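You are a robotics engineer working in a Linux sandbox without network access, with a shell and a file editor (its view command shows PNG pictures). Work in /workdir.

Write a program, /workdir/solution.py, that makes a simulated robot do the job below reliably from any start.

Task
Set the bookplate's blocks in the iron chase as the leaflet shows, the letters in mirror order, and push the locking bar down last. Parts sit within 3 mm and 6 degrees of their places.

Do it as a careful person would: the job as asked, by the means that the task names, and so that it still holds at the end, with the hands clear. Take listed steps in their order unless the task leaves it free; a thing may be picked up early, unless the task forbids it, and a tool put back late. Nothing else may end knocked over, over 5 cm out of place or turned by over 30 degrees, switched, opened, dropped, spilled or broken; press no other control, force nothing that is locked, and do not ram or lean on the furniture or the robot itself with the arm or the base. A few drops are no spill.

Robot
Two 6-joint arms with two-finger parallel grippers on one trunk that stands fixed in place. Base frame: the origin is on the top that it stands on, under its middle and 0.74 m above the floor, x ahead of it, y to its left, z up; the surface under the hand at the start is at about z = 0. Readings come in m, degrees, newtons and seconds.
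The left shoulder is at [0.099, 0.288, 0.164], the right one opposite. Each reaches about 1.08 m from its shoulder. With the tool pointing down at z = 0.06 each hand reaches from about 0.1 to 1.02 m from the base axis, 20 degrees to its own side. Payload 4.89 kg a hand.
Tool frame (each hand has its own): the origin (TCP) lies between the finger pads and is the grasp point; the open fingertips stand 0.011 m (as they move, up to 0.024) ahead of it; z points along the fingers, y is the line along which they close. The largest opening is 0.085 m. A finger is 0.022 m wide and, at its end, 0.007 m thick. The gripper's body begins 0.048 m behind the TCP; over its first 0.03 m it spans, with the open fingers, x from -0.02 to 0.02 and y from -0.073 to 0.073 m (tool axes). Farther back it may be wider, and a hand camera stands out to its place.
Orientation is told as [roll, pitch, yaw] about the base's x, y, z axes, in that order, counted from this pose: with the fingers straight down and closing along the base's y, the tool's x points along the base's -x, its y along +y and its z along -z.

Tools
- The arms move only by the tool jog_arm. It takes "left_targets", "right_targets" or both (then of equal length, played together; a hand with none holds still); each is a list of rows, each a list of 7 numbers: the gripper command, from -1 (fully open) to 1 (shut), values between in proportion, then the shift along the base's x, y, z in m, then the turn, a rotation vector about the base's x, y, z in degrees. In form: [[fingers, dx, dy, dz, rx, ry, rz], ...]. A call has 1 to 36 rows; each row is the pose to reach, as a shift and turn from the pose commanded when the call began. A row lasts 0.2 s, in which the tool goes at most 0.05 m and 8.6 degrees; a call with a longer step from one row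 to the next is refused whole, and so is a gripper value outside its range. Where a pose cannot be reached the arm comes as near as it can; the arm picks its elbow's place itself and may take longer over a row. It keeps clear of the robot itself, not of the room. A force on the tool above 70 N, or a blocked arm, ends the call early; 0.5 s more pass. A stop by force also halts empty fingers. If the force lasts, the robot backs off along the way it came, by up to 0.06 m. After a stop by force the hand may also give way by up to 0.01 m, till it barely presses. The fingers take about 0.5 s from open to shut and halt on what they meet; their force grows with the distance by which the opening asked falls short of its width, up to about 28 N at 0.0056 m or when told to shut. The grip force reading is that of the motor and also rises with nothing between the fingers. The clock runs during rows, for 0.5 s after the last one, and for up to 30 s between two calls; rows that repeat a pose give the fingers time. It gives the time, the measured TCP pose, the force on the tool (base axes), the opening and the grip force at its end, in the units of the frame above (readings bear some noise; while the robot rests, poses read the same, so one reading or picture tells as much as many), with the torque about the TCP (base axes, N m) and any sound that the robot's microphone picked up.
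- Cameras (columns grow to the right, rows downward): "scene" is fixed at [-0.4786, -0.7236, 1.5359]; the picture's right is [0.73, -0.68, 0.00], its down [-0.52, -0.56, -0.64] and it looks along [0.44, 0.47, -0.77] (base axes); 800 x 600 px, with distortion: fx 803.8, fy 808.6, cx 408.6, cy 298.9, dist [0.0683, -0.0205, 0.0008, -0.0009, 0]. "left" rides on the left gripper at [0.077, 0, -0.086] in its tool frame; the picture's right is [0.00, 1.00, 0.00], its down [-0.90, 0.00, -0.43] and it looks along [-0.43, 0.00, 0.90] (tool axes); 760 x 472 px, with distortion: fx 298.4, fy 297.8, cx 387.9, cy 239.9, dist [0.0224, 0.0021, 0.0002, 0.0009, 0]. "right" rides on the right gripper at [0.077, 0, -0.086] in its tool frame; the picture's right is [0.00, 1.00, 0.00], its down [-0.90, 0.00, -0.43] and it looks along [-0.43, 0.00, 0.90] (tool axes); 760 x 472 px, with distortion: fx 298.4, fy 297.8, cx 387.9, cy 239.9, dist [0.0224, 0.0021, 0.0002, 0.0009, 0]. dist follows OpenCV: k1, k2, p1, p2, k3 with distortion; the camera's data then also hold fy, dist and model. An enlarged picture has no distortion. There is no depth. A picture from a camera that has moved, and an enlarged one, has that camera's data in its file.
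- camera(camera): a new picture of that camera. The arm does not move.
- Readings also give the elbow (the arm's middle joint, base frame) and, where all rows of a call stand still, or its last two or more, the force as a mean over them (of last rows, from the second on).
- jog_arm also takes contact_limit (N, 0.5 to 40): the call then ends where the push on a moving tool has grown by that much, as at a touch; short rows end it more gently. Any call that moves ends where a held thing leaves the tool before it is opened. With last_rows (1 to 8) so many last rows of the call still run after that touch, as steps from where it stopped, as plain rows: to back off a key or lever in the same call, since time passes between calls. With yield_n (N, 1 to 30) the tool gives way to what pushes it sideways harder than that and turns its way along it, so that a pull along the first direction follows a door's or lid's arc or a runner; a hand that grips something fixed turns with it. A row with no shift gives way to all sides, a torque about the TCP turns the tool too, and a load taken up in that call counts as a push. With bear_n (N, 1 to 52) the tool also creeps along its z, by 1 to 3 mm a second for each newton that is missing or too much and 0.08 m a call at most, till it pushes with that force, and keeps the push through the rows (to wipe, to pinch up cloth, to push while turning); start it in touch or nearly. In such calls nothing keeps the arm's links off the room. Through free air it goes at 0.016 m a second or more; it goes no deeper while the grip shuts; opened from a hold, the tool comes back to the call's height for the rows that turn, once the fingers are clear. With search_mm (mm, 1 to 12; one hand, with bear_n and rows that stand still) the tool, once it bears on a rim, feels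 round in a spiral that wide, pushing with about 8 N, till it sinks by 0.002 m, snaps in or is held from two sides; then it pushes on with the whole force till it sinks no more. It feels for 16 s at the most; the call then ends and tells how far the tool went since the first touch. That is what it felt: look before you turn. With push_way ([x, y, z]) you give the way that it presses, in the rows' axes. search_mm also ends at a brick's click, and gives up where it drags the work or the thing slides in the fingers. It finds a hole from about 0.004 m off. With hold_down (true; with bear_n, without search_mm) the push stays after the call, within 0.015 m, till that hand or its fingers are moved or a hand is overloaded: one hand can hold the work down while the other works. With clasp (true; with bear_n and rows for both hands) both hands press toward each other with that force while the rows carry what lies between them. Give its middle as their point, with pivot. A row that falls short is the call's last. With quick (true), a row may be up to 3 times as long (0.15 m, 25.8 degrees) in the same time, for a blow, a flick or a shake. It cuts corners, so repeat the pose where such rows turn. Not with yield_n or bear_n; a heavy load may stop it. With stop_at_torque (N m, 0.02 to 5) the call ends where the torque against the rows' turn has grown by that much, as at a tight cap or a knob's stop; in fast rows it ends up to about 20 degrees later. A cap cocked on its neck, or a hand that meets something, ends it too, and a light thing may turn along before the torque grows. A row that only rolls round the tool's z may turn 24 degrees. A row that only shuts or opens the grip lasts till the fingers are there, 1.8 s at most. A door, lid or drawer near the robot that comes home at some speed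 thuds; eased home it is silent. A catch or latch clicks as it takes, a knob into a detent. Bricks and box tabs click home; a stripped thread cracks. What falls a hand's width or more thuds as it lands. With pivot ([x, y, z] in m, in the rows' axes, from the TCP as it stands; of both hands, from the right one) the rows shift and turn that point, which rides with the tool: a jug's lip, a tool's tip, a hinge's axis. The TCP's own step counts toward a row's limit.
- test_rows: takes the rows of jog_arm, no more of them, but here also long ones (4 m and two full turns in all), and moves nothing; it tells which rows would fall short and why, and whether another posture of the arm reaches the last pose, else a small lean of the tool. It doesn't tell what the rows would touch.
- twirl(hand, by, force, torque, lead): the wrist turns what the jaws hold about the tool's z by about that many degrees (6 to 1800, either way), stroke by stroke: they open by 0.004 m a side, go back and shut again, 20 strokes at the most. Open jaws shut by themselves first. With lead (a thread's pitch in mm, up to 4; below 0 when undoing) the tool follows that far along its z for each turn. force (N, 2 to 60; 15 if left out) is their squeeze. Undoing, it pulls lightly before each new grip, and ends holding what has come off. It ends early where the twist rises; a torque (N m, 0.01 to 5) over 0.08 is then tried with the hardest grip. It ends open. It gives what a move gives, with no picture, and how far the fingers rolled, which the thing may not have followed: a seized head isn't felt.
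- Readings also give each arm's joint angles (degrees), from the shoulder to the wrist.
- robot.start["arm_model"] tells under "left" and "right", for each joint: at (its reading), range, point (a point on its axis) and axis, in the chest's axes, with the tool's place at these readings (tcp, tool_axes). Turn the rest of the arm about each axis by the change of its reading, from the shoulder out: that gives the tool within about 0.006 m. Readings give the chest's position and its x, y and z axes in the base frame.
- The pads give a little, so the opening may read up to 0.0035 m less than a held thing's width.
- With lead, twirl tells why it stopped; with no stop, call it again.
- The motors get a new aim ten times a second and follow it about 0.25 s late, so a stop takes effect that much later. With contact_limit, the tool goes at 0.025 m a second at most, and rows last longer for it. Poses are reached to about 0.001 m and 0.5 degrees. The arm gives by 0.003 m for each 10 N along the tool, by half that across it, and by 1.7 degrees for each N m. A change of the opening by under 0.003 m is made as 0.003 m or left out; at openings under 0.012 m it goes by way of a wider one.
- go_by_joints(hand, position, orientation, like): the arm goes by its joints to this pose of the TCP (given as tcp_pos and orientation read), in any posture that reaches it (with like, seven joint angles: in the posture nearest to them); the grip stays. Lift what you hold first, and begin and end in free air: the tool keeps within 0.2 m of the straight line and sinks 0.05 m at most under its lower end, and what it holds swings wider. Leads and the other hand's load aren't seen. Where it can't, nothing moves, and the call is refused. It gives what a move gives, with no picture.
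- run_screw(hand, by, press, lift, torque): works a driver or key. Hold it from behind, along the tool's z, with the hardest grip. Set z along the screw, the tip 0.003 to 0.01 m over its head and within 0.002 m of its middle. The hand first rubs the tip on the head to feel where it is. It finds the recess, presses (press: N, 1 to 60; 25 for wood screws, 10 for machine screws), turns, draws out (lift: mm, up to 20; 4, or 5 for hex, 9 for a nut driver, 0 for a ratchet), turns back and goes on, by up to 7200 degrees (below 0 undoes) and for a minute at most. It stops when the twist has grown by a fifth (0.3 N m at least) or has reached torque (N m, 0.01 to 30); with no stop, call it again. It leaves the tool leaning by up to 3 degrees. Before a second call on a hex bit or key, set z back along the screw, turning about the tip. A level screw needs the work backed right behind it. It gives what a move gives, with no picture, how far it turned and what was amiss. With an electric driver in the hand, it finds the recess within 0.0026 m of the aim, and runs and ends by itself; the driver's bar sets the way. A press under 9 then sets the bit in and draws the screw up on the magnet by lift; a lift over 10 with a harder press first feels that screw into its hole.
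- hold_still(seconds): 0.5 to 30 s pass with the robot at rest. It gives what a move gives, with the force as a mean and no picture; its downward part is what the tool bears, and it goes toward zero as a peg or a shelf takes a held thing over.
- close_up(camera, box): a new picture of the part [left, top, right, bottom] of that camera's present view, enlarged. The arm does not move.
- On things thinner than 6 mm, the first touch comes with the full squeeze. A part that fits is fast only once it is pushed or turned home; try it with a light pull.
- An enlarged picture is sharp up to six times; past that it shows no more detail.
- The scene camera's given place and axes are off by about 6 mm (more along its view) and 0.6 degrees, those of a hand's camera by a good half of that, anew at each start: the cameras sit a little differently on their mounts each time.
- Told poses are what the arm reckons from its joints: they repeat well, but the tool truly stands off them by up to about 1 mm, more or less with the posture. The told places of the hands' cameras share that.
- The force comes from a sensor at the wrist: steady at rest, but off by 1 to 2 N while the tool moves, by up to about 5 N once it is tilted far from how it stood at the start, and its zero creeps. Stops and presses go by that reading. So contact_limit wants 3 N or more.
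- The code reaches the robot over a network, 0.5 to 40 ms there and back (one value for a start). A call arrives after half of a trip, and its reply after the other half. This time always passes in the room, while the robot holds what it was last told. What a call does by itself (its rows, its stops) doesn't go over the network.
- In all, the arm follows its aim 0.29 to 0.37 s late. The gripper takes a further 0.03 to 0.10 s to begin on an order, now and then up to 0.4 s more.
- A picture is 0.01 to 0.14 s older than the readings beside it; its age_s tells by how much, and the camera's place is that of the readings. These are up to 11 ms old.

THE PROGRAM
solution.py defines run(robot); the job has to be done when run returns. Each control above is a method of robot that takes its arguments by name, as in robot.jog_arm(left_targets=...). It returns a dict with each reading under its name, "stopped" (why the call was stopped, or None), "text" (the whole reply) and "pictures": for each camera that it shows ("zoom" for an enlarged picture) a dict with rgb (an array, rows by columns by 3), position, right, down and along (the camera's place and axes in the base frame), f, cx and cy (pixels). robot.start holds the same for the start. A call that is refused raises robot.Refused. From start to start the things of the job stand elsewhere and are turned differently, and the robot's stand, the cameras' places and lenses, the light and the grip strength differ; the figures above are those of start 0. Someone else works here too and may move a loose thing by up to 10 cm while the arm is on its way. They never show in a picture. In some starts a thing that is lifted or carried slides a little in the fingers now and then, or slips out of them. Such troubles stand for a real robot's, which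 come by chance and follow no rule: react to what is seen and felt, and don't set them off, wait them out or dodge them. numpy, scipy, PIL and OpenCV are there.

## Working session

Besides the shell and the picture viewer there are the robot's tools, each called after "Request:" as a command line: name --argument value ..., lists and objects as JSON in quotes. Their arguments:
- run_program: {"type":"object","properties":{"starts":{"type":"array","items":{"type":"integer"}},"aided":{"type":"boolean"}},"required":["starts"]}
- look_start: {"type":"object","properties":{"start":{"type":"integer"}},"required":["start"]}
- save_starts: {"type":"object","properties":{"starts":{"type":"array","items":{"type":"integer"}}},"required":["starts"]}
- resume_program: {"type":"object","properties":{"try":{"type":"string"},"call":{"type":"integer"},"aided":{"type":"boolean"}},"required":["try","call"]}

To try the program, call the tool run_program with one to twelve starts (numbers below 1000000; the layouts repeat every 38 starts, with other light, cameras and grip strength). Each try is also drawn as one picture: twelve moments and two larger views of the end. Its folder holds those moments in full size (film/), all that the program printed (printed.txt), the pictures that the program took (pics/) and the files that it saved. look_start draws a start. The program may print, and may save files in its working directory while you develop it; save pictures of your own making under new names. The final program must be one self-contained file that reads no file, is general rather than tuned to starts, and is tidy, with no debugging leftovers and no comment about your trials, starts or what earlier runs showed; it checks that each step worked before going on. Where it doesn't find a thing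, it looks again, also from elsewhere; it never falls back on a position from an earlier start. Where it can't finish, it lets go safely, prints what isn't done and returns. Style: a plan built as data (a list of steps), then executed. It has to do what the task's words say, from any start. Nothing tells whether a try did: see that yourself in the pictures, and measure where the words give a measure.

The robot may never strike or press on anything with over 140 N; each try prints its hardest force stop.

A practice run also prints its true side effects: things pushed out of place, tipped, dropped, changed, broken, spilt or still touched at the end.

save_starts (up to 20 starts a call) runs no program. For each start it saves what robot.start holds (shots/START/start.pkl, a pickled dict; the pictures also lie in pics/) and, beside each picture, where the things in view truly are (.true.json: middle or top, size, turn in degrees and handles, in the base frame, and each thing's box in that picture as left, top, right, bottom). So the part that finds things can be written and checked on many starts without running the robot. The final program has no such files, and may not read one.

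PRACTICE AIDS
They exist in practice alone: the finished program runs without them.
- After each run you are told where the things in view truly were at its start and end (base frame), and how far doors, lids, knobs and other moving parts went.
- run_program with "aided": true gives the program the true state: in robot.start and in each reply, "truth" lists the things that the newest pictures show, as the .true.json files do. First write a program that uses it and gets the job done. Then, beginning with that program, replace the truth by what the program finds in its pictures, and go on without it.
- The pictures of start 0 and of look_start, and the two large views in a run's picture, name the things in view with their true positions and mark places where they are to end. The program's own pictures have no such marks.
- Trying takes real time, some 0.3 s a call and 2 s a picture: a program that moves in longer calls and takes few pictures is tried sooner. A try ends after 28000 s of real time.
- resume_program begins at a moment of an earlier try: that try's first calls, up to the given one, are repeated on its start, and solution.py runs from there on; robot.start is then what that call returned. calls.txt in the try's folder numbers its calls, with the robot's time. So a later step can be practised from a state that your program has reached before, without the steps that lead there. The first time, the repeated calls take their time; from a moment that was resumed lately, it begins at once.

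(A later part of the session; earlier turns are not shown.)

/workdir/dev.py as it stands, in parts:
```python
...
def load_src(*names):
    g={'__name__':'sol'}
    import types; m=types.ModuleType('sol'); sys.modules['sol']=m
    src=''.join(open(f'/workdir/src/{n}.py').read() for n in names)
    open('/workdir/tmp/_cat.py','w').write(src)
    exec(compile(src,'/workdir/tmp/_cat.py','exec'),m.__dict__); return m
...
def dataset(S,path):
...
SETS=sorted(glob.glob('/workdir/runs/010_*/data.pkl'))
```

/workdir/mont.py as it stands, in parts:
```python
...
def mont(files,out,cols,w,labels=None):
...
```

```bash
cd /workdir && ls -la . src tmp | head -100 && cat src/a_base.py
```

```text
.:
total 96
drwxr-xr-x  8 agent agent  4096 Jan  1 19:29 .
drwxr-xr-x 22 root  root   4096 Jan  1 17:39 ..
-rw-r--r--  1 agent agent   956 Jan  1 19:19 dev.py
-rw-r--r--  1 agent agent   408 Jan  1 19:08 fmtp.py
-rw-r--r--  1 agent agent   779 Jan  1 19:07 kin0.py
-rw-r--r--  1 agent agent  1506 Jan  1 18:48 lib0.py
-rw-r--r--  1 agent agent   705 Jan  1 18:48 mont.py
drwxr-xr-x  2 agent agent  4096 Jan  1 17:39 pics
drwxr-xr-x 17 agent agent  4096 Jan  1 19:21 runs
drwxr-xr-x 59 agent agent  4096 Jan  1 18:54 shots
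-rw-r--r--  1 agent agent 13679 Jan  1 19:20 solution.py
drwxr-xr-x  2 agent agent  4096 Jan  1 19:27 src
drwxr-xr-x  3 agent agent  4096 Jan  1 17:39 start0
-rw-r--r--  1 agent agent   587 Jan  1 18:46 survey.py
-rw-r--r--  1 agent agent  1094 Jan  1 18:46 survey2.py
-rw-r--r--  1 agent agent  3081 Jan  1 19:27 t_chase.py
-rw-r--r--  1 agent agent  3346 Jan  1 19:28 t_glyph.py
-rw-r--r--  1 agent agent  2141 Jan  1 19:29 t_outl.py
drwxr-xr-x  2 agent agent  4096 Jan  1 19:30 tmp
-rw-r--r--  1 agent agent   931 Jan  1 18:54 truthdb.py

src:
total 40
drwxr-xr-x 2 agent agent 4096 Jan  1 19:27 .
drwxr-xr-x 8 agent agent 4096 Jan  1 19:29 ..
-rw-r--r-- 1 agent agent 4686 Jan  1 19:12 a_base.py
-rw-r--r-- 1 agent agent 6234 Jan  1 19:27 b_arm.py
-rw-r--r-- 1 agent agent 6124 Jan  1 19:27 d_fit.py
-rw-r--r-- 1 agent agent 2918 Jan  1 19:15 x_collect.py
-rw-r--r-- 1 agent agent  982 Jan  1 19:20 x_util.py

tmp:
total 237348
drwxr-xr-x 2 agent agent      4096 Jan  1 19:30 .
drwxr-xr-x 8 agent agent      4096 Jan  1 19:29 ..
-rw-r--r-- 1 agent agent     17044 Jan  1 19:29 _cat.py
-rw-r--r-- 1 agent agent      2501 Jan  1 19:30 letters.txt
-rw-r--r-- 1 agent agent   1366926 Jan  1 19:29 m.png
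-rw-r--r-- 1 agent agent      3051 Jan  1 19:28 mounts.pkl
-rw-r--r-- 1 agent agent     10424 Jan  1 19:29 outl.pkl
-rw-r--r-- 1 agent agent 241623463 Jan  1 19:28 rect.pkl
import math
import re
from dataclasses import dataclass, field

import cv2
import numpy as np
from scipy import ndimage
from scipy.spatial.transform import Rotation

MM = 0.001
X, Y, Z = np.eye(3)
TOOL_DOWN = np.diag([-1.0, 1.0, -1.0])


class Trouble(Exception):
    """A step did not work."""


# ----------------------------------------------------------------------------------------------
# Geometry
# ----------------------------------------------------------------------------------------------

def unit(v):
    return np.asarray(v, float) / np.linalg.norm(v)


def turn(axis, degrees):
    """Rotation matrix about an axis."""
    return cv2.Rodrigues(unit(axis) * math.radians(degrees))[0]


def rotvec(matrix):
    return Rotation.from_matrix(matrix).as_rotvec()


def angle_between(a, b):
    return math.degrees(math.acos(np.clip(unit(a) @ unit(b), -1, 1)))


def heading(v):
    return math.degrees(math.atan2(v[1], v[0]))


def wrap(degrees, period=360):
    return (degrees + period / 2) % period - period / 2


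class Pose:
    """A rigid placement: position p and axes R (as columns)."""

    def __init__(self, p=(0, 0, 0), R=None):
        self.p = np.array(p, float)
        self.R = np.eye(3) if R is None else np.array(R, float)

    def __matmul__(self, other):
        return Pose(self.R @ other.p + self.p, self.R @ other.R)

    def __call__(self, points):
        return np.asarray(points) @ self.R.T + self.p

    def inv(self):
        return Pose(-self.R.T @ self.p, self.R.T)

    def shifted(self, by):
        return Pose(self.p + by, self.R)

    def nudged(self, step):
        """Moved by a shift and a rotation vector, both in its own axes."""
        return self @ Pose(step[:3], cv2.Rodrigues(np.array(step[3:6], float))[0])

    def degrees_to(self, other):
        return math.degrees(np.linalg.norm(rotvec(other.R @ self.R.T)))

    def between(self, other, share):
        spin = cv2.Rodrigues(rotvec(other.R @ self.R.T) * share)[0]
        return Pose(self.p + (other.p - self.p) * share, spin @ self.R)

    @property
    def yaw(self):
        return heading(self.R[:, 0])

    @property
    def tilt(self):
        return angle_between(self.R[:, 2], Z)


class Chain:
    """Forward and inverse kinematics of one arm, from the robot's own arm model."""

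    JOINTS = [0, 1, 3, 4, 5, 6]

    def __init__(self, start, side):
        model = start["arm_model"][side]
        chest = Pose(start["chest position"], np.array(start["chest axes"]).T)
        self.home = np.radians(model["at"])[self.JOINTS]
        self.range = np.radians(model["range"])[self.JOINTS]
        self.points = chest(model["point"])[self.JOINTS]
        self.axes = np.array([unit(chest.R @ model["axis"][j]) for j in self.JOINTS])
        axes = Rotation.from_matrix(np.array(model["tool_axes"]).T).as_matrix()
        self.tool = chest @ Pose(model["tcp"], axes)
        self.base = self.points[0] * [1, 1, 0]

    def forward(self, q):
        """The tool's pose, and a point and the axis of every joint."""
        R, t, points, axes = np.eye(3), np.zeros(3), [], []
        for point, axis, angle in zip(self.points, self.axes, q - self.home):
            points.append(R @ point + t)
            axes.append(R @ axis)
            R = R @ cv2.Rodrigues(axis * angle)[0]
            t = points[-1] - R @ point
        return Pose(t, R) @ self.tool, np.array(points), np.array(axes)

    def solve(self, goal, near=None):
        """Joint angles for a tool pose, in the arm's usual posture or near a given one."""
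        if near is None:
            q = self.home.copy()
            swing = wrap(heading(goal.p - self.base) - heading(self.tool.p - self.base))
            q[0] += math.radians(swing) * self.axes[0][2]
            pose, _, axes = self.forward(q)
            roll = rotvec(goal.R @ pose.R.T) @ axes[5]
            q[5] += roll
        else:
            q = near.copy()
        for _ in range(40):
            pose, points, axes = self.forward(q)
            error = np.r_[goal.p - pose.p, 0.3 * rotvec(goal.R @ pose.R.T)]
            if np.linalg.norm(error) < 2e-5:
                break
            jacobian = np.c_[np.cross(axes, pose.p - points), 0.3 * axes].T
            step = np.linalg.solve(jacobian.T @ jacobian + 1e-5 * np.eye(6), jacobian.T @ error)
            q += step * min(1.0, 0.5 / np.abs(step).max())
        else:
            return None
        if near is None:
            q[5] = math.radians(wrap(math.degrees(q[5])))
        spare = np.radians([2, 2, 8, 3, 3, 3])
        inside = np.all(q > self.range[:, 0] + spare) and np.all(q < self.range[:, 1] - spare)
        return q if inside and math.sin(q[4]) > 0.25 else None
```

```bash
cd /workdir && cat src/b_arm.py src/d_fit.py
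```

```text
# ----------------------------------------------------------------------------------------------
# Arms and their cameras
# ----------------------------------------------------------------------------------------------

FULL_OPENING = 0.085
CAMERA = Pose([0.077, 0, -0.086], np.array([[0, 1, 0], unit([-0.903, 0, -0.43]),
                                            unit([-0.43, 0, 0.903])]).T)
SIGHT = unit([-0.14, 0, 0.99])  # a line of sight, in tool axes, that passes clear of the fingers


class View:
    """An undistorted picture with the place of the hand camera that took it."""

    def __init__(self, picture, arm):
        self.rgb = np.asarray(picture["rgb"], np.float32)
        self.f = picture["f"]
        self.centre = np.array([picture["cx"], picture["cy"]], float)
        axes = np.array([picture["right"], picture["down"], picture["along"]]).T
        self.told = Pose(picture["position"], Rotation.from_matrix(axes).as_matrix())
        self.arm = arm
        self.tool = arm.pose

    @property
    def pose(self):
        return self.told @ self.arm.mount_error

    def project(self, points):
        local = self.pose.inv()(points)
        return local[..., :2] / np.maximum(local[..., 2:], 1e-3) * self.f + self.centre

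    def scale(self, point):
        """Pixels a metre at a point."""
        return self.f / max(0.02, self.pose.inv()(point)[2])

    def sees(self, points, border=0):
        at = self.project(points)
        size = np.array(self.rgb.shape[1::-1])
        return np.all((at > border) & (at < size - 1 - border), axis=-1)

    def on_plane(self, pixels, height):
        """Where the rays through pixels meet a level plane."""
        pixels = np.asarray(pixels, float)
        rays = np.concatenate([(pixels - self.centre) / self.f, np.ones_like(pixels[..., :1])], -1)
        rays = rays @ self.pose.R.T
        return self.pose.p + rays * ((height - self.pose.p[2]) / rays[..., 2:])


class Arm:
    """One arm: its readings, its moves and its camera."""

    def __init__(self, robot, side):
        self.robot, self.side = robot, side
        self.chain = Chain(robot.start, side)
        self.lens = robot.start["pictures"][side]
        self.mount_error = Pose()
        self.fingers = -1.0
        self.read(robot.start)
        self.aim = self.pose

    def read(self, reply):
        axes = Rotation.from_euler("xyz", reply[self.side + "_orientation"], degrees=True)
        self.pose = Pose(reply[self.side + "_tcp_pos"], axes.as_matrix() @ TOOL_DOWN)
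        self.q = np.radians(reply[self.side + "_joint angles"])[Chain.JOINTS]
        self.gap = reply[self.side + "_finger_gap"]
        self.force = np.array(reply[self.side + "_wrist_force"])
        self.reply = reply

    def rows(self, poses):
        """Rows for a list of poses; the turn runs on smoothly beyond half a turn."""
        rows, last = [], np.zeros(3)
        for pose in poses:
            spin = np.degrees(rotvec(pose.R @ self.aim.R.T))
            if spin.any():
                spin = min((spin + k * 360 * unit(spin) for k in (-1, 0, 1)),
                           key=lambda s: np.linalg.norm(s - last))
            last = spin
            rows.append([float(v) for v in (self.fingers, *(pose.p - self.aim.p), *spin)])
        return {self.side + "_targets": rows}

    def play(self, poses, **options):
        """Runs through the poses, one a row. Returns why the move was stopped, or None."""
        poses = list(poses)
        while poses:
            count = 0
            while count < min(36, len(poses)) and self.aim.degrees_to(poses[count]) < 170:
                count += 1
            self.read(self.robot.jog_arm(**self.rows(poses[:count]), **options))
            self.aim, poses = poses[count - 1], poses[count:]
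            stopped = self.reply["stopped"]
            if not stopped and "would" not in self.reply["text"]:
                continue
            self.aim = self.pose
            return stopped or "fell short"
        return None

    @staticmethod
    def line(start, goal, step=0.04):
        """Poses along a straight line."""
        count = max(1, math.ceil(max(np.linalg.norm(goal.p - start.p) / step,
                                     start.degrees_to(goal) / 8)))
        return [start.between(goal, k / count) for k in range(1, count + 1)]

    def sweep(self, start, q_start, q_goal):
        """Poses along a straight line in the joints, which keeps the wrist within its range."""
        offset = start.p - self.chain.forward(q_start)[0].p
        count = 1
        while True:
            shares = np.linspace(0, 1, count + 1)
            poses = [self.chain.forward(q_start + s * (q_goal - q_start))[0]
                     .shifted(offset * (1 - s)) for s in shares]
            poses[0] = start
            longest = max(max(np.linalg.norm(a.p - b.p) / 0.045, a.degrees_to(b) / 8.2)
                          for a, b in zip(poses, poses[1:]))
            if longest <= 1:
                return poses[1:]
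            count = max(count + 1, int(count * longest))

    def looking(self, target, eye, yaw):
        """The tool pose that puts the camera at eye, with the target in clear sight."""
        axes = turn(Z, yaw) @ TOOL_DOWN
        ray, wanted = axes @ SIGHT, unit(np.asarray(target) - eye)
        if angle_between(ray, wanted) > 0.01:
            axes = turn(np.cross(ray, wanted), angle_between(ray, wanted)) @ axes
        return Pose(eye - axes @ CAMERA.p, axes)

    def picture(self, target, span):
        """An enlarged picture about a point, at least span high there."""
        local = (self.pose @ CAMERA).inv()(target)
        height, width = self.lens["rgb"].shape[:2]
        f = self.lens["f"]
        middle = local[:2] / local[2] * f + [self.lens["cx"], self.lens["cy"]]
        stretch = np.linalg.norm(local) / local[2]
        half = np.clip(span / 2 * f / local[2] * stretch, height / 12, height / 2)
        half = np.array([half * width / height, half])
        middle = np.clip(middle, half, [width, height] - half)
        box = [int(round(v)) for v in (*(middle - half), *(middle + half))]
        reply = self.robot.close_up(camera=self.side, box=box)
        return View(reply["pictures"]["zoom"], self)


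# ----------------------------------------------------------------------------------------------
# Fitting models to the edges in pictures
# ----------------------------------------------------------------------------------------------

WARM = np.array([1.0, 0.0, -1.0])    # wood against felt, board or iron
YELLOW = np.array([0.0, 1.0, -1.0])  # wood against black, red or glinting ink
GREY = np.array([0.8, -1.6, 0.8])    # iron against green felt


@dataclass
class Edges:
    """Points on a model's edges. Its tint falls when one steps off an edge along `out`."""
    points: np.ndarray
    along: np.ndarray
    out: np.ndarray
    tint: np.ndarray

    @staticmethod
    def between(starts, ends, outs, tint, spacing, margin=0.0):
        """Evenly spaced points on straight edges."""
        starts, ends = np.reshape(starts, (-1, 3)), np.reshape(ends, (-1, 3))
        lengths = np.linalg.norm(ends - starts, axis=1)
        counts = np.maximum(1, np.round((lengths - 2 * margin) / spacing)).astype(int)
        which = np.repeat(np.arange(len(counts)), counts)
        shares = (np.arange(len(which)) - (np.cumsum(counts) - counts)[which] + 0.5) / counts[which]
        along = ((ends - starts) / lengths[:, None])[which]
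        run = margin + shares * (lengths[which] - 2 * margin)
        return Edges(starts[which] + along * run[:, None], along,
                     np.reshape(outs, (-1, 3))[which], np.tile(tint, (len(which), 1)))

    def __add__(self, other):
        return Edges(*(np.r_[a, b] for a, b in zip(vars(self).values(), vars(other).values())))

    def __getitem__(self, which):
        return Edges(*(a[which] for a in vars(self).values()))


@dataclass
class Match:
    """Where a model's edge points were found in one view."""
    view: View
    points: np.ndarray
    normals: np.ndarray
    found: np.ndarray
    weights: np.ndarray

    def misses(self, pose):
        return np.sum((self.view.project(pose(self.points)) - self.found) * self.normals, axis=1)


def match_edges(view, shape, pose, reach):
    """Searches the picture across each edge point, up to reach (m) to either side."""
    edges = shape.edges(pose.inv()(view.pose.p))
    edges = edges[view.sees(pose(edges.points), 4)]
    if not len(edges.points):
        return None
    at = view.project(pose(edges.points))
    along = view.project(pose(edges.points + edges.along * 1e-4)) - at
    along /= np.linalg.norm(along, axis=1, keepdims=True) + 1e-9
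    normals = along[:, ::-1] * [1, -1]
    outward = view.project(pose(edges.points + edges.out * 1e-4)) - at
    normals *= np.sign(np.sum(normals * outward, axis=1, keepdims=True))

    scale = view.scale(pose.p)
    pixels = max(2.0, reach * scale)
    step = max(0.5, pixels / 16)
    across = np.arange(-math.ceil(pixels / step) - 4, math.ceil(pixels / step) + 5) * step
    colours = 0
    for slide in np.linspace(-0.4, 0.4, 5) * shape.spacing * scale:
        grid = np.float32((at + along * slide)[:, None] + normals[:, None] * across[:, None])
        colours = colours + cv2.remap(view.rgb, grid, None, cv2.INTER_LINEAR,
                                      borderMode=cv2.BORDER_REPLICATE) / 5
    tint = np.einsum("nmc,nc->nm", colours, edges.tint)
    light = colours.sum(axis=2) + 30
    hue_fall = -ndimage.gaussian_filter1d(tint / light, 1.6, axis=1, order=1, mode="nearest")
    fall = hue_fall if pixels > 3 else -ndimage.gaussian_filter1d(tint, 1.6, axis=1, order=1,
                                                                  mode="nearest")
    favour = np.exp(-0.5 * (across / pixels) ** 2) * (np.abs(across) <= pixels + step)
    rows, best = np.arange(len(at)), np.clip((fall * favour).argmax(axis=1), 1, len(across) - 2)
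    before, peak, after = (fall[rows, best + k] for k in (-1, 0, 1))
    fine = np.clip(0.5 * (after - before) / np.maximum(2 * peak - before - after, 1e-9), -1, 1)
    strength = np.clip((hue_fall[rows, best] - 0.002) / 0.008, 0, 1)
    weights = strength * (peak >= np.maximum(before, after) * 0.97)
    return Match(view, edges.points, normals, at + normals * (across[best] + fine * step)[:, None],
                 weights)


def solve_step(misses, weights, count, prior, tolerance):
    """One robust Gauss-Newton step. misses(step) and prior(step) give residuals."""
    probes = np.eye(count) * 1e-6
    base, held = misses(np.zeros(count)), prior(np.zeros(count))
    slope = np.array([misses(probe) - base for probe in probes]).T / 1e-6
    pull = np.array([prior(probe) - held for probe in probes]).T / 1e-6
    step = np.zeros(count)
    for _ in range(5):
        trust = weights / (1 + ((base + slope @ step) / tolerance) ** 2) ** 2 / tolerance ** 2
        step = -np.linalg.solve(slope.T @ (slope * trust[:, None]) + pull.T @ pull,
                                slope.T @ (base * trust) + pull.T @ held)
    return step


FREE = (5 * MM, 5 * MM, 5 * MM, 10, 10, 10)
FLAT = (20 * MM, 20 * MM, 0.3 * MM, 0.01, 0.01, 20)


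def fit_pose(shape, pose, views, reaches, leeway=FREE):
    """Refines a pose by the edges. Returns it with the share of edge points that agree.

    leeway tells how far it is expected to be off along and about its own axes (m, degrees).
    """
    first, leeway = pose, np.r_[leeway[:3], np.radians(leeway[3:])]
    matches = []
    for reach in reaches:
        matches = [m for m in (match_edges(v, shape, pose, reach) for v in views) if m]
        if not matches:
            return pose, 0.0

        def misses(step):
            moved = pose.nudged(step)
            return np.concatenate([m.misses(moved) for m in matches])

        def prior(step):
            off = first.inv() @ pose.nudged(step)
            return np.r_[off.p, cv2.Rodrigues(off.R)[0].ravel()] / leeway

        tolerance = max(1.2, 0.6 * reach * views[0].scale(pose.p))
        weights = np.concatenate([m.weights for m in matches])
        pose = pose.nudged(solve_step(misses, weights, 6, prior, tolerance))
    near = [(np.abs(m.misses(pose)) < max(1.0, 0.4 * MM * m.view.scale(pose.p)))
            & (m.weights > 0.2) for m in matches]
    return pose, float(np.concatenate(near).mean())
```

```bash
cd /workdir && cat dev.py truthdb.py mont.py src/x_collect.py src/x_util.py
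```

```text
import pickle,glob,sys,numpy as np,cv2
from PIL import Image
from mont import mont
def load_src(*names):
    g={'__name__':'sol'}
    import types; m=types.ModuleType('sol'); sys.modules['sol']=m
    src=''.join(open(f'/workdir/src/{n}.py').read() for n in names)
    open('/workdir/tmp/_cat.py','w').write(src)
    exec(compile(src,'/workdir/tmp/_cat.py','exec'),m.__dict__); return m
class FA: pass
def dataset(S,path):
    d=pickle.load(open(path,'rb')); arms={}
    for n in('left','right'):
        a=FA(); a.side=n; a.mount_error=S.Pose(); arms[n]=a
    V=[]
    for e in d['log']:
        a=arms[e['side']]; a.pose=S.Pose(*e['tool']); a.gap=e['gap']
        R=e['told'][1]
        v=S.View(dict(rgb=e['rgb'],f=e['f'],cx=e['c'][0],cy=e['c'][1],position=e['told'][0],right=R[:,0],down=R[:,1],along=R[:,2]),a)
        v.tag=e['tag']; v.target=e['target']; V.append(v)
    return V,d['truth'],arms
SETS=sorted(glob.glob('/workdir/runs/010_*/data.pkl'))
import json,glob,os,collections,numpy as np
def layout(l):
    seen={}
    for d in glob.glob('/workdir/shots/*'):
        s=int(os.path.basename(d))
        if s%38!=l: continue
        for f in glob.glob(d+'/pics/*.true.json'):
            for t in json.load(open(f))['things']:
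                if not any(k[0]==t['name'] and np.linalg.norm(np.array(k[1])-t['centre'])<0.004 for k in seen): seen[(t['name'],tuple(t['centre']))]=t
    return list(seen.values())
if __name__=='__main__':
  for l in range(38):
    T=layout(l); P=[t for t in T if 'board' not in t['name'] and 'leaflet' not in t['name']]
    near=[]
    for t in P:
        for b in ((0.06,0.42),(0.06,-0.42)):
            r=np.hypot(t['centre'][0]-b[0],t['centre'][1]-b[1])
            if r<0.2: near.append((t['name'].replace('letter ','').replace(' block',''),t['centre'][:2],round(r,3),t['yaw'],t['tilt']))
    print(l,len(P),str(near).replace('np.float64',''))
import sys
from PIL import Image, ImageDraw
def mont(files,out,cols,w,labels=None):
    ims=[Image.open(f).convert('RGB') if isinstance(f,str) else Image.fromarray(f) for f in files]
    ims=[i.resize((w,int(i.height*w/i.width)),Image.LANCZOS) for i in ims]
    h=max(i.height for i in ims); rows=(len(ims)+cols-1)//cols
    M=Image.new('RGB',(cols*w,rows*h))
    d=ImageDraw.Draw(M)
    for k,i in enumerate(ims):
        M.paste(i,(k%cols*w,k//cols*h))
        d.text((k%cols*w+2,k//cols*h+2),labels[k] if labels else (files[k][-28:] if isinstance(files[k],str) else str(k)),fill=(255,255,0))
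    M.save(out)
if __name__=='__main__':
    mont(sys.argv[4:],sys.argv[1],int(sys.argv[2]),int(sys.argv[3]))

import pickle
def goto(a, pose, settle=1):
    q = a.chain.solve(pose)
    if q is None: print('no ik', pose.p); return False
    path = a.sweep(a.aim, a.q, q)[:-1] + [pose] * (1 + settle)
    s = a.play(path)
    err = np.linalg.norm(a.pose.p - pose.p)
    if s or err > 0.002: print('goto', s, err, pose.p, a.reply['text'][-300:]); a.aim = a.pose
    return True
LOG = []
def shot(a, tag, target, span):
    orig = a.robot.close_up
    v = a.picture(target, span)
    LOG.append(dict(tag=tag, side=a.side, rgb=v.rgb.astype(np.uint8), f=v.f, c=v.centre, told=(v.told.p, v.told.R), tool=(a.pose.p, a.pose.R), q=a.q, gap=a.gap, target=np.array(target)))
class Spy:
    def __init__(s, robot): s.r = robot; s.start = robot.start; s.truth = {}; s.note(robot.start)
    def note(s, rep):
        for t in rep.get('truth') or []: s.truth[(t['name'], tuple(np.round(t['centre'][:2], 2)))] = t
        return rep
    def __getattr__(s, n): return lambda **k: s.note(getattr(s.r, n)(**k))
def run(robot):
    robot = Spy(robot)
    arms = {n: Arm(robot, n) for n in ('left', 'right')}
    for a in arms.values():
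        s = 1 if a.side == 'left' else -1
        a.play(a.line(a.aim, a.aim.shifted([0, 0, max(0.01, 0.34 - a.aim.p[2])])))
        goto(a, Pose([0.42, s * 0.45, 0.34], TOOL_DOWN))
    for a in arms.values():
        s = 1 if a.side == 'left' else -1
        for tgt, eye in (((0.39, s * .25, 0), (0.33, s * .25, 0.42)), ((0.22, s * .22, 0), (0.30, s * .2, 0.40))):
            goto(a, a.looking(tgt, np.array(eye), 0)); shot(a, 'survey', tgt, 0.38)
        robot.camera(camera=a.side)
        T = list(robot.truth.values())
        ch = [t for t in T if t['name'] == 'iron chase'][0]; c = np.array(ch['centre'])
        for k, (yaw, h, d) in enumerate(((-135, .30, .0), (-45, .22, .08), (45, .30, .12), (135, .22, .0))):
            yaw = yaw - s * 40
            eye = c + [0, 0, h] + turn(Z, yaw) @ [-d, 0, 0]
            if goto(a, a.looking(c, eye, yaw)):
                shot(a, 'chase', c, 0.25)
        done = []
        for t in sorted(T, key=lambda t: t['centre'][0]):
            c = np.array(t['centre'])
            if c[1] * s < 0 or any(w in t['name'] for w in ('chase', 'board', 'leaflet', 'duster')): continue
            if any(np.linalg.norm(c - d) < 0.01 for d in done): continue
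            done.append(c)
            out = c - a.chain.base; out[2] = 0; r = np.linalg.norm(out); out /= r
            side = np.cross(Z, out)
            mid = c + out * max(0.0, 0.27 - r) + [0, 0, 0.26]
            mid[0] = min(mid[0], 0.40)
            for e in (-1, 1):
                eye = mid + e * 0.07 * side
                if goto(a, a.looking(c, eye, heading(out))): shot(a, t['name'], c, 0.19 if max(t['size']) > 0.1 else 0.10)
        goto(a, Pose([0.42, s * 0.45, 0.34], TOOL_DOWN))
    pickle.dump(dict(log=LOG, truth=list(robot.truth.values())), open('data.pkl', 'wb'))
    print(' ' * 1500)

import pickle
def goto(a, pose, settle=1):
    q = a.chain.solve(pose)
    if q is None: print('no ik', pose.p); return False
    path = a.sweep(a.aim, a.q, q)[:-1] + [pose] * (1 + settle)
    s = a.play(path)
    err = np.linalg.norm(a.pose.p - pose.p)
    if s or err > 0.002: print('goto', s, err, pose.p, a.reply['text'][-300:]); a.aim = a.pose
    return True
LOG = []
def shot(a, tag, target, span):
    orig = a.robot.close_up
    v = a.picture(target, span)
    LOG.append(dict(tag=tag, side=a.side, rgb=v.rgb.astype(np.uint8), f=v.f, c=v.centre, told=(v.told.p, v.told.R), tool=(a.pose.p, a.pose.R), q=a.q, gap=a.gap, target=np.array(target)))
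class Spy:
    def __init__(s, robot): s.r = robot; s.start = robot.start; s.truth = {}; s.note(robot.start)
    def note(s, rep):
        for t in rep.get('truth') or []: s.truth[(t['name'], tuple(np.round(t['centre'][:2], 2)))] = t
        return rep
    def __getattr__(s, n): return lambda **k: s.note(getattr(s.r, n)(**k))
```

```bash
cd /workdir && cat t_chase.py t_glyph.py; cat tmp/letters.txt
```

```text
from dev import *
S=load_src('a_base','b_arm','d_fit'); globals().update({k:v for k,v in vars(S).items() if not k.startswith('__')})
class Ch:
    spacing=0.004
    def __init__(s): s.par=np.array([95,76.5,1.3,3.,22,-68.5,5.5,17.3])
    def edges(s,eye):
        a,b,cw,chh,lw,lc,lh,lz=s.par*MM; st=[];en=[];ou=[]
        for n,h,l in((X,a,b),(-X,a,b),(Y,b,a),(-Y,b,a)):
            if eye@n>h-0.002: continue
            t=np.cross(Z,n)
            c=max([(h-cw,0.017),(h,0.017-chh)],key=lambda p:(p[0]-eye@n)/(eye[2]-p[1]))
            m=n*c[0]+Z*c[1]; L=0.076 if n[1] else 0.072
            st.append(m-t*L);en.append(m+t*L);ou.append(n)
        E=Edges.between(st,en,ou,GREY,s.spacing)
        c=np.array([[-lw,lc-lh,lz],[lw,lc-lh,lz],[lw,lc+lh,lz],[-lw,lc+lh,lz]])
        return E+Edges.between(c,np.roll(c,-1,0),[-Y,X,Y,-X],WARM,0.0047,0.001)
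def draw(v,shape,pose,reach=0.001):
    im=v.rgb.astype('uint8').copy(); m=match_edges(v,shape,pose,reach)
    if m:
      for p,f,w in zip(v.project(pose(m.points)),m.found,m.weights):
        cv2.circle(im,tuple(np.int32(p*16)),24,(0,255,255) if w>.2 else (255,0,0),-1,cv2.LINE_AA,4)
    return im
def calib(shape,pose,views,reaches,geo=False):
    arm=views[0].arm
    for reach in reaches:
        ms=[match_edges(v,shape,pose,reach) for v in views]; m0=arm.mount_error; p0=shape.par.copy()
        def misses(st):
            arm.mount_error=m0.nudged(st[6:12]); mv=pose.nudged(st[:6])
            if geo:
                shape.par=p0+st[12:]*1000
                for m,keep in zip(ms,keeps): m.points=shape.edges(m.eye).points[keep]
            r=np.concatenate([m.misses(mv) for m in ms]); arm.mount_error=m0; return r
        if geo:
            keeps=[]
            for m in ms:
                m.eye=pose.inv()(m.view.pose.p); keeps.append(m.view.sees(pose(shape.edges(m.eye).points),4))
        def prior(st):
            mv=pose.nudged(st[:6]); e=m0.nudged(st[6:12])
            return np.r_[mv.p[2]/0.001,mv.R[2,:2]/0.001,e.p/0.005,rotvec(e.R)/0.01,st[12:]/0.001]
        st=solve_step(misses,np.concatenate([m.weights for m in ms]),12+(len(p0) if geo else 0),prior,max(1.,0.6*reach*views[0].scale(pose.p)))
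        r=misses(st); w=np.concatenate([m.weights for m in ms])
        arm.mount_error=m0.nudged(st[6:12]); pose=pose.nudged(st[:6])
    return pose,np.median(np.abs(r[w>.2]))
if __name__=='__main__':
  np.set_printoptions(precision=2,suppress=True,linewidth=160)
  for p in ['/workdir/runs/011_start1/data.pkl']+SETS:
    V,T,A=dataset(S,p); t=[t for t in T if t['name']=='iron chase'][0]
    for side in A:
        vs=[v for v in V if v.tag=='chase' and v.arm.side==side]
        if not vs: continue
        sh=Ch(); P=Pose([*t['centre'][:2],0],turn(Z,t['yaw']))
        P,r=calib(sh,P,vs,[.008,.006,.004,.003,.002,.001,.001])
        P,r=calib(sh,P,vs,[.001,.001],geo=True)
        e=A[side].mount_error
        print(p[18:26],side,'res %.2f'%r,'pos',(P.p-[*t['centre'][:2],0])/MM,'mount',e.p/MM,np.degrees(rotvec(e.R)),sh.par)
        if '011' in p: mont([draw(v,sh,P) for v in vs[:4]],'tmp/m.png',2,760)
from t_chase import *
np.set_printoptions(precision=2,suppress=True,linewidth=160)
class Bx:
    spacing=0.002
    def __init__(s,size,r=0.6): s.size=np.array(size,float); s.r=r*MM
    def edges(s,eye):
        h=s.size/2; c=Z*h[2]; e=eye-c; st=[];en=[];ou=[]
        for k in range(3):
            i,j=(k+1)%3,(k+2)%3
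            for a in(-1,1):
                for b in(-1,1):
                    if (a*e[i]>h[i])==(b*e[j]>h[j]): continue
                    n=a*np.eye(3)[i]+b*np.eye(3)[j]; t=np.eye(3)[k]
                    p=n*(h-s.r); m=unit(np.cross(t,e-p)); m*=np.sign(m@n); p=p+m*s.r+c
                    st.append(p-t*h[k]);en.append(p+t*h[k]);ou.append(m)
        return Edges.between(st,en,ou,WARM,s.spacing,0.001)
def loadcal(p):
    V,T,A=dataset(S,p); t=[t for t in T if t['name']=='iron chase'][0]
    for side in A:
        vs=[v for v in V if v.tag=='chase' and v.arm.side==side]
        sh=Ch(); sh.par=np.array([95.3,76.9,1.1,2.4,22,-68.85,5.15,17.3]); P=Pose([*t['centre'][:2],0],turn(Z,t['yaw']))
        P,r=calib(sh,P,vs,[.008,.006,.004,.003,.002,.001,.001])
    return V,T,A
def rectify(v,pose,w,d,z,res=0.1):
    xs=(np.arange(int(w/res))+.5)*res-w/2; ys=d/2-(np.arange(int(d/res))+.5)*res
    g=np.stack([*np.meshgrid(xs,ys),np.full((len(ys),len(xs)),z)],-1)*MM
    return cv2.remap(v.rgb,np.float32(v.project(pose(g))),None,cv2.INTER_CUBIC)
if __name__=='__main__':
    import collections
    R=collections.defaultdict(list); SZ=collections.defaultdict(list); mounts={}
    for p in SETS:
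        V,T,A=loadcal(p); mounts[p]={k:(a.mount_error.p,a.mount_error.R) for k,a in A.items()}
        for t in T:
            vs=[v for v in V if v.tag==t['name'] and np.linalg.norm(v.target-t['centre'])<0.005]
            if len(vs)<2 or t['tilt']>0: continue
            sz=np.array(t['size']); sz[2]=min(sz[2],0.02)
            sh=Bx(sz); P=Pose([*t['centre'][:2],t['foot_top_z'][0]],turn(Z,t['yaw']))
            P,q=fit_pose(sh,P,vs,[.003,.002,.001,.0005,.0004],(.005,.005,.003,.05,.05,5))
            # size refinement
            for it in range(3):
                ms=[match_edges(v,sh,P,.0004) for v in vs]; s0=sh.size.copy()
                def misses(st):
                    out=[]
                    for m in ms:
                        pts=m.points*(1+st[6:9]/s0)
                        out.append(np.sum((m.view.project(P.nudged(st)(pts))-m.found)*m.normals,1))
                    return np.concatenate(out)
                st=solve_step(misses,np.concatenate([m.weights for m in ms]),9,lambda st:st/np.array([.005,.005,.005,.001,.001,.1,.002,.002,.0001]),1.)
                P=P.nudged(st); sh.size=s0+st[6:9]
            SZ[t['name']].append(np.r_[sh.size/MM,P.p[2]/MM-t['foot_top_z'][0]/MM,q])
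            if sz[0]<0.1:
                for v in vs: R[t['name']].append((rectify(v,P,sz[0]/MM+4,sz[1]/MM+4,23),P.inv()(v.pose.p)))
    pickle.dump(mounts,open('tmp/mounts.pkl','wb')); pickle.dump(dict(R),open('tmp/rect.pkl','wb'))
    for k,v in SZ.items(): print(k,len(v),np.median(v,0),np.std(v,0))
    ims=[np.median([r[0] for r in R[k]],0).clip(0,255).astype('uint8') for k in sorted(R) if 'space' not in k]
    H=max(i.shape[0] for i in ims); Image.fromarray(np.hstack([np.pad(i,((0,H-i.shape[0]),(0,4),(0,0))) for i in ims])).resize((1900,int(H*1900/sum(i.shape[1]+4 for i in ims)))).save('tmp/m.png')
    "E": "-62,140 -68,122 -70,60 -66,50 -46,44 -44,-14 -48,-58 -60,-32 -76,-32 -80,-36 -74,-136 "
         "-70,-140 76,-140 84,-128 84,-118 76,-108 60,-104 52,-88 52,90 60,104 74,106 82,114 "
         "82,136 76,140 / 6,-18 10,-22 12,-100 4,-106 -26,-104 -40,-92 -48,-78 -48,-60 -40,-64 "
         "-26,-64 -12,-24 -4,-18 / -22,102 6,104 10,100 12,28 8,22 -4,22 -12,28 -18,38 -24,68 "
         "-40,72 -34,90",
    "X": "-94,140 -98,136 -96,110 -90,104 -76,102 -64,88 -40,50 -22,8 -72,-88 -84,-102 -102,-110 "
         "-102,-136 -96,-140 -10,-140 -6,-134 -6,-110 -20,-104 -24,-94 0,-48 8,-42 38,-92 34,-102 "
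         "18,-106 14,-128 18,-138 100,-138 106,-130 104,-110 70,-90 24,-6 24,4 70,90 80,102 "
         "102,110 104,136 94,140 10,140 6,134 4,114 10,106 22,102 22,96 6,64 -6,50 -18,62 -34,94 "
         "-30,102 -20,104 -14,112 -16,138 -22,142",
    "L": "68,144 -4,144 -16,138 -16,110 4,104 12,94 12,-90 -4,-102 -32,-96 -44,-80 -54,-36 -60,-28 "
         "-74,-32 -78,-44 -74,-56 -72,-132 -68,-140 64,-142 74,-136 74,-108 48,-94 48,90 58,106 "
         "70,106 74,110 76,132 74,140",
    "I": "-38,140 -46,134 -46,112 -28,102 -20,88 -18,-66 -22,-96 -26,-102 -46,-110 -48,-130 "
         "-46,-136 -38,-140 38,-140 46,-134 46,-112 28,-102 20,-88 18,66 22,96 26,102 46,110 "
         "48,130 46,136 38,140",
    "B": "-26,140 -58,122 -72,90 -72,48 -56,12 -74,-4 -88,-32 -90,-68 -80,-106 -52,-132 -32,-140 "
         "80,-140 86,-136 88,-112 80,-106 64,-102 56,-92 58,86 60,96 68,104 88,110 88,136 82,140 / "
         "-12,-12 12,-16 14,-22 12,-96 8,-102 -4,-104 -18,-102 -40,-84 -44,-74 -40,-30 -32,-20 / "
         "-8,104 8,104 14,96 10,26 -14,28 -24,36 -30,48 -28,88 -18,100",
    "R": "-24,136 -50,118 -58,106 -64,84 -64,42 -58,24 -42,0 -54,-30 -62,-78 -70,-94 -80,-90 "
         "-88,-92 -96,-102 -98,-112 -86,-130 -68,-140 -54,-142 -42,-136 -24,-104 -18,-54 -10,-28 "
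         "4,-20 18,-20 24,-28 24,-92 6,-106 6,-132 14,-136 94,-136 98,-128 96,-106 74,-98 68,-90 "
         "64,10 66,94 74,104 96,110 96,134 90,140 -4,140 / -6,102 18,104 22,100 24,24 18,20 -6,22 "
         "-18,32 -22,44 -24,80 -18,94",
    "S": "-54,140 -60,128 -56,44 -38,44 -26,88 -16,100 -4,106 12,106 22,98 28,84 28,66 10,42 "
         "-34,16 -58,-14 -68,-44 -68,-70 -60,-98 -46,-124 -22,-138 12,-138 36,-126 44,-128 50,-136 "
         "62,-136 66,-130 66,-38 62,-26 50,-26 44,-30 36,-76 26,-94 12,-104 -8,-106 -26,-90 "
         "-30,-58 -16,-36 34,-8 54,20 64,68 58,104 44,126 24,140 -8,140 -32,130 -42,140",
```

```bash
cd /workdir && cat > t_show.py <<'E'
from dev import *
S=load_src('a_base','b_arm','d_fit')
V,T,A=dataset(S,SETS[0]); print(SETS)
sv=[v.rgb.astype('uint8') for v in V if v.tag=='survey']
mont(sv,'tmp/m.png',2,760)
pv=[v for v in V if v.tag not in('survey','chase')]
mont([v.rgb.astype('uint8') for v in pv[::2]],'tmp/m2.png',4,380,[v.tag for v in pv[::2]])
for t in T: print(t['name'],t['centre'],t.get('size'),t['yaw'],t['tilt'],t.get('foot_top_z'))
print(T[0])
E
python3 t_show.py
```

```text
['/workdir/runs/010_start10/data.pkl', '/workdir/runs/010_start14/data.pkl', '/workdir/runs/010_start23/data.pkl', '/workdir/runs/010_start3/data.pkl', '/workdir/runs/010_start33/data.pkl', '/workdir/runs/010_start34/data.pkl', '/workdir/runs/010_start37/data.pkl', '/workdir/runs/010_start6/data.pkl']
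iron chase [0.266, 0.038, 0.009] [0.19, 0.153, 0.017] -87.0 0 [0.0, 0.017]
letter e block [0.433, 0.238, 0.02] [0.019, 0.034, 0.023] 47.0 0 [0.008, 0.031]
letter x block [0.432, 0.368, 0.02] [0.024, 0.034, 0.023] 126.0 0 [0.008, 0.031]
blank space block [0.165, 0.256, 0.01] [0.014, 0.034, 0.02] -131.0 0 [0.0, 0.02]
letter i block [0.456, 0.316, 0.016] [0.012, 0.034, 0.023] -89.0 20 [0.0, 0.033]
letter b block [0.383, 0.182, 0.02] [0.02, 0.034, 0.023] -53.0 0 [0.008, 0.031]
letter r block [0.312, 0.231, 0.02] [0.022, 0.034, 0.023] -155.0 0 [0.008, 0.031]
letter i block [0.152, 0.372, 0.012] [0.012, 0.034, 0.023] 118.0 0 [0.0, 0.023]
letter s block [0.298, 0.172, 0.017] [0.016, 0.034, 0.023] 159.0 22 [0.0, 0.035]
fern block [0.347, -0.25, 0.02] [0.058, 0.052, 0.023] 57.0 0 [0.008, 0.031]
flower block [0.364, -0.132, 0.02] [0.049, 0.052, 0.023] 178.0 0 [0.008, 0.031]
flower block [0.453, -0.168, 0.02] [0.049, 0.052, 0.023] 155.0 0 [0.008, 0.031]
spacing strip [0.28, -0.2, 0.015] [0.157, 0.014, 0.014] -92.0 0 [0.008, 0.022]
locking bar [0.178, -0.28, 0.026] [0.157, 0.02, 0.04] 41.0 5 [0.0, 0.052]
bookplate leaflet [0.606, 0.04, 0.133] [0.42, 0.193, 0.265] -91.0 0 [0.0, 0.265]
type board [0.325, 0.28, 0.004] [0.2, 0.24, 0.008] -90.0 0 [0.0, 0.008]
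block board [0.335, -0.2, 0.004] [0.2, 0.26, 0.008] -90.0 0 [0.0, 0.008]Traceback (most recent call last):
  File "/workdir/t_show.py", line 8, in <module>
    for t in T: print(t['name'],t['centre'],t.get('size'),t['yaw'],t['tilt'],t.get('foot_top_z'))
                                                          ~^^^^^^^
KeyError: 'yaw'
```

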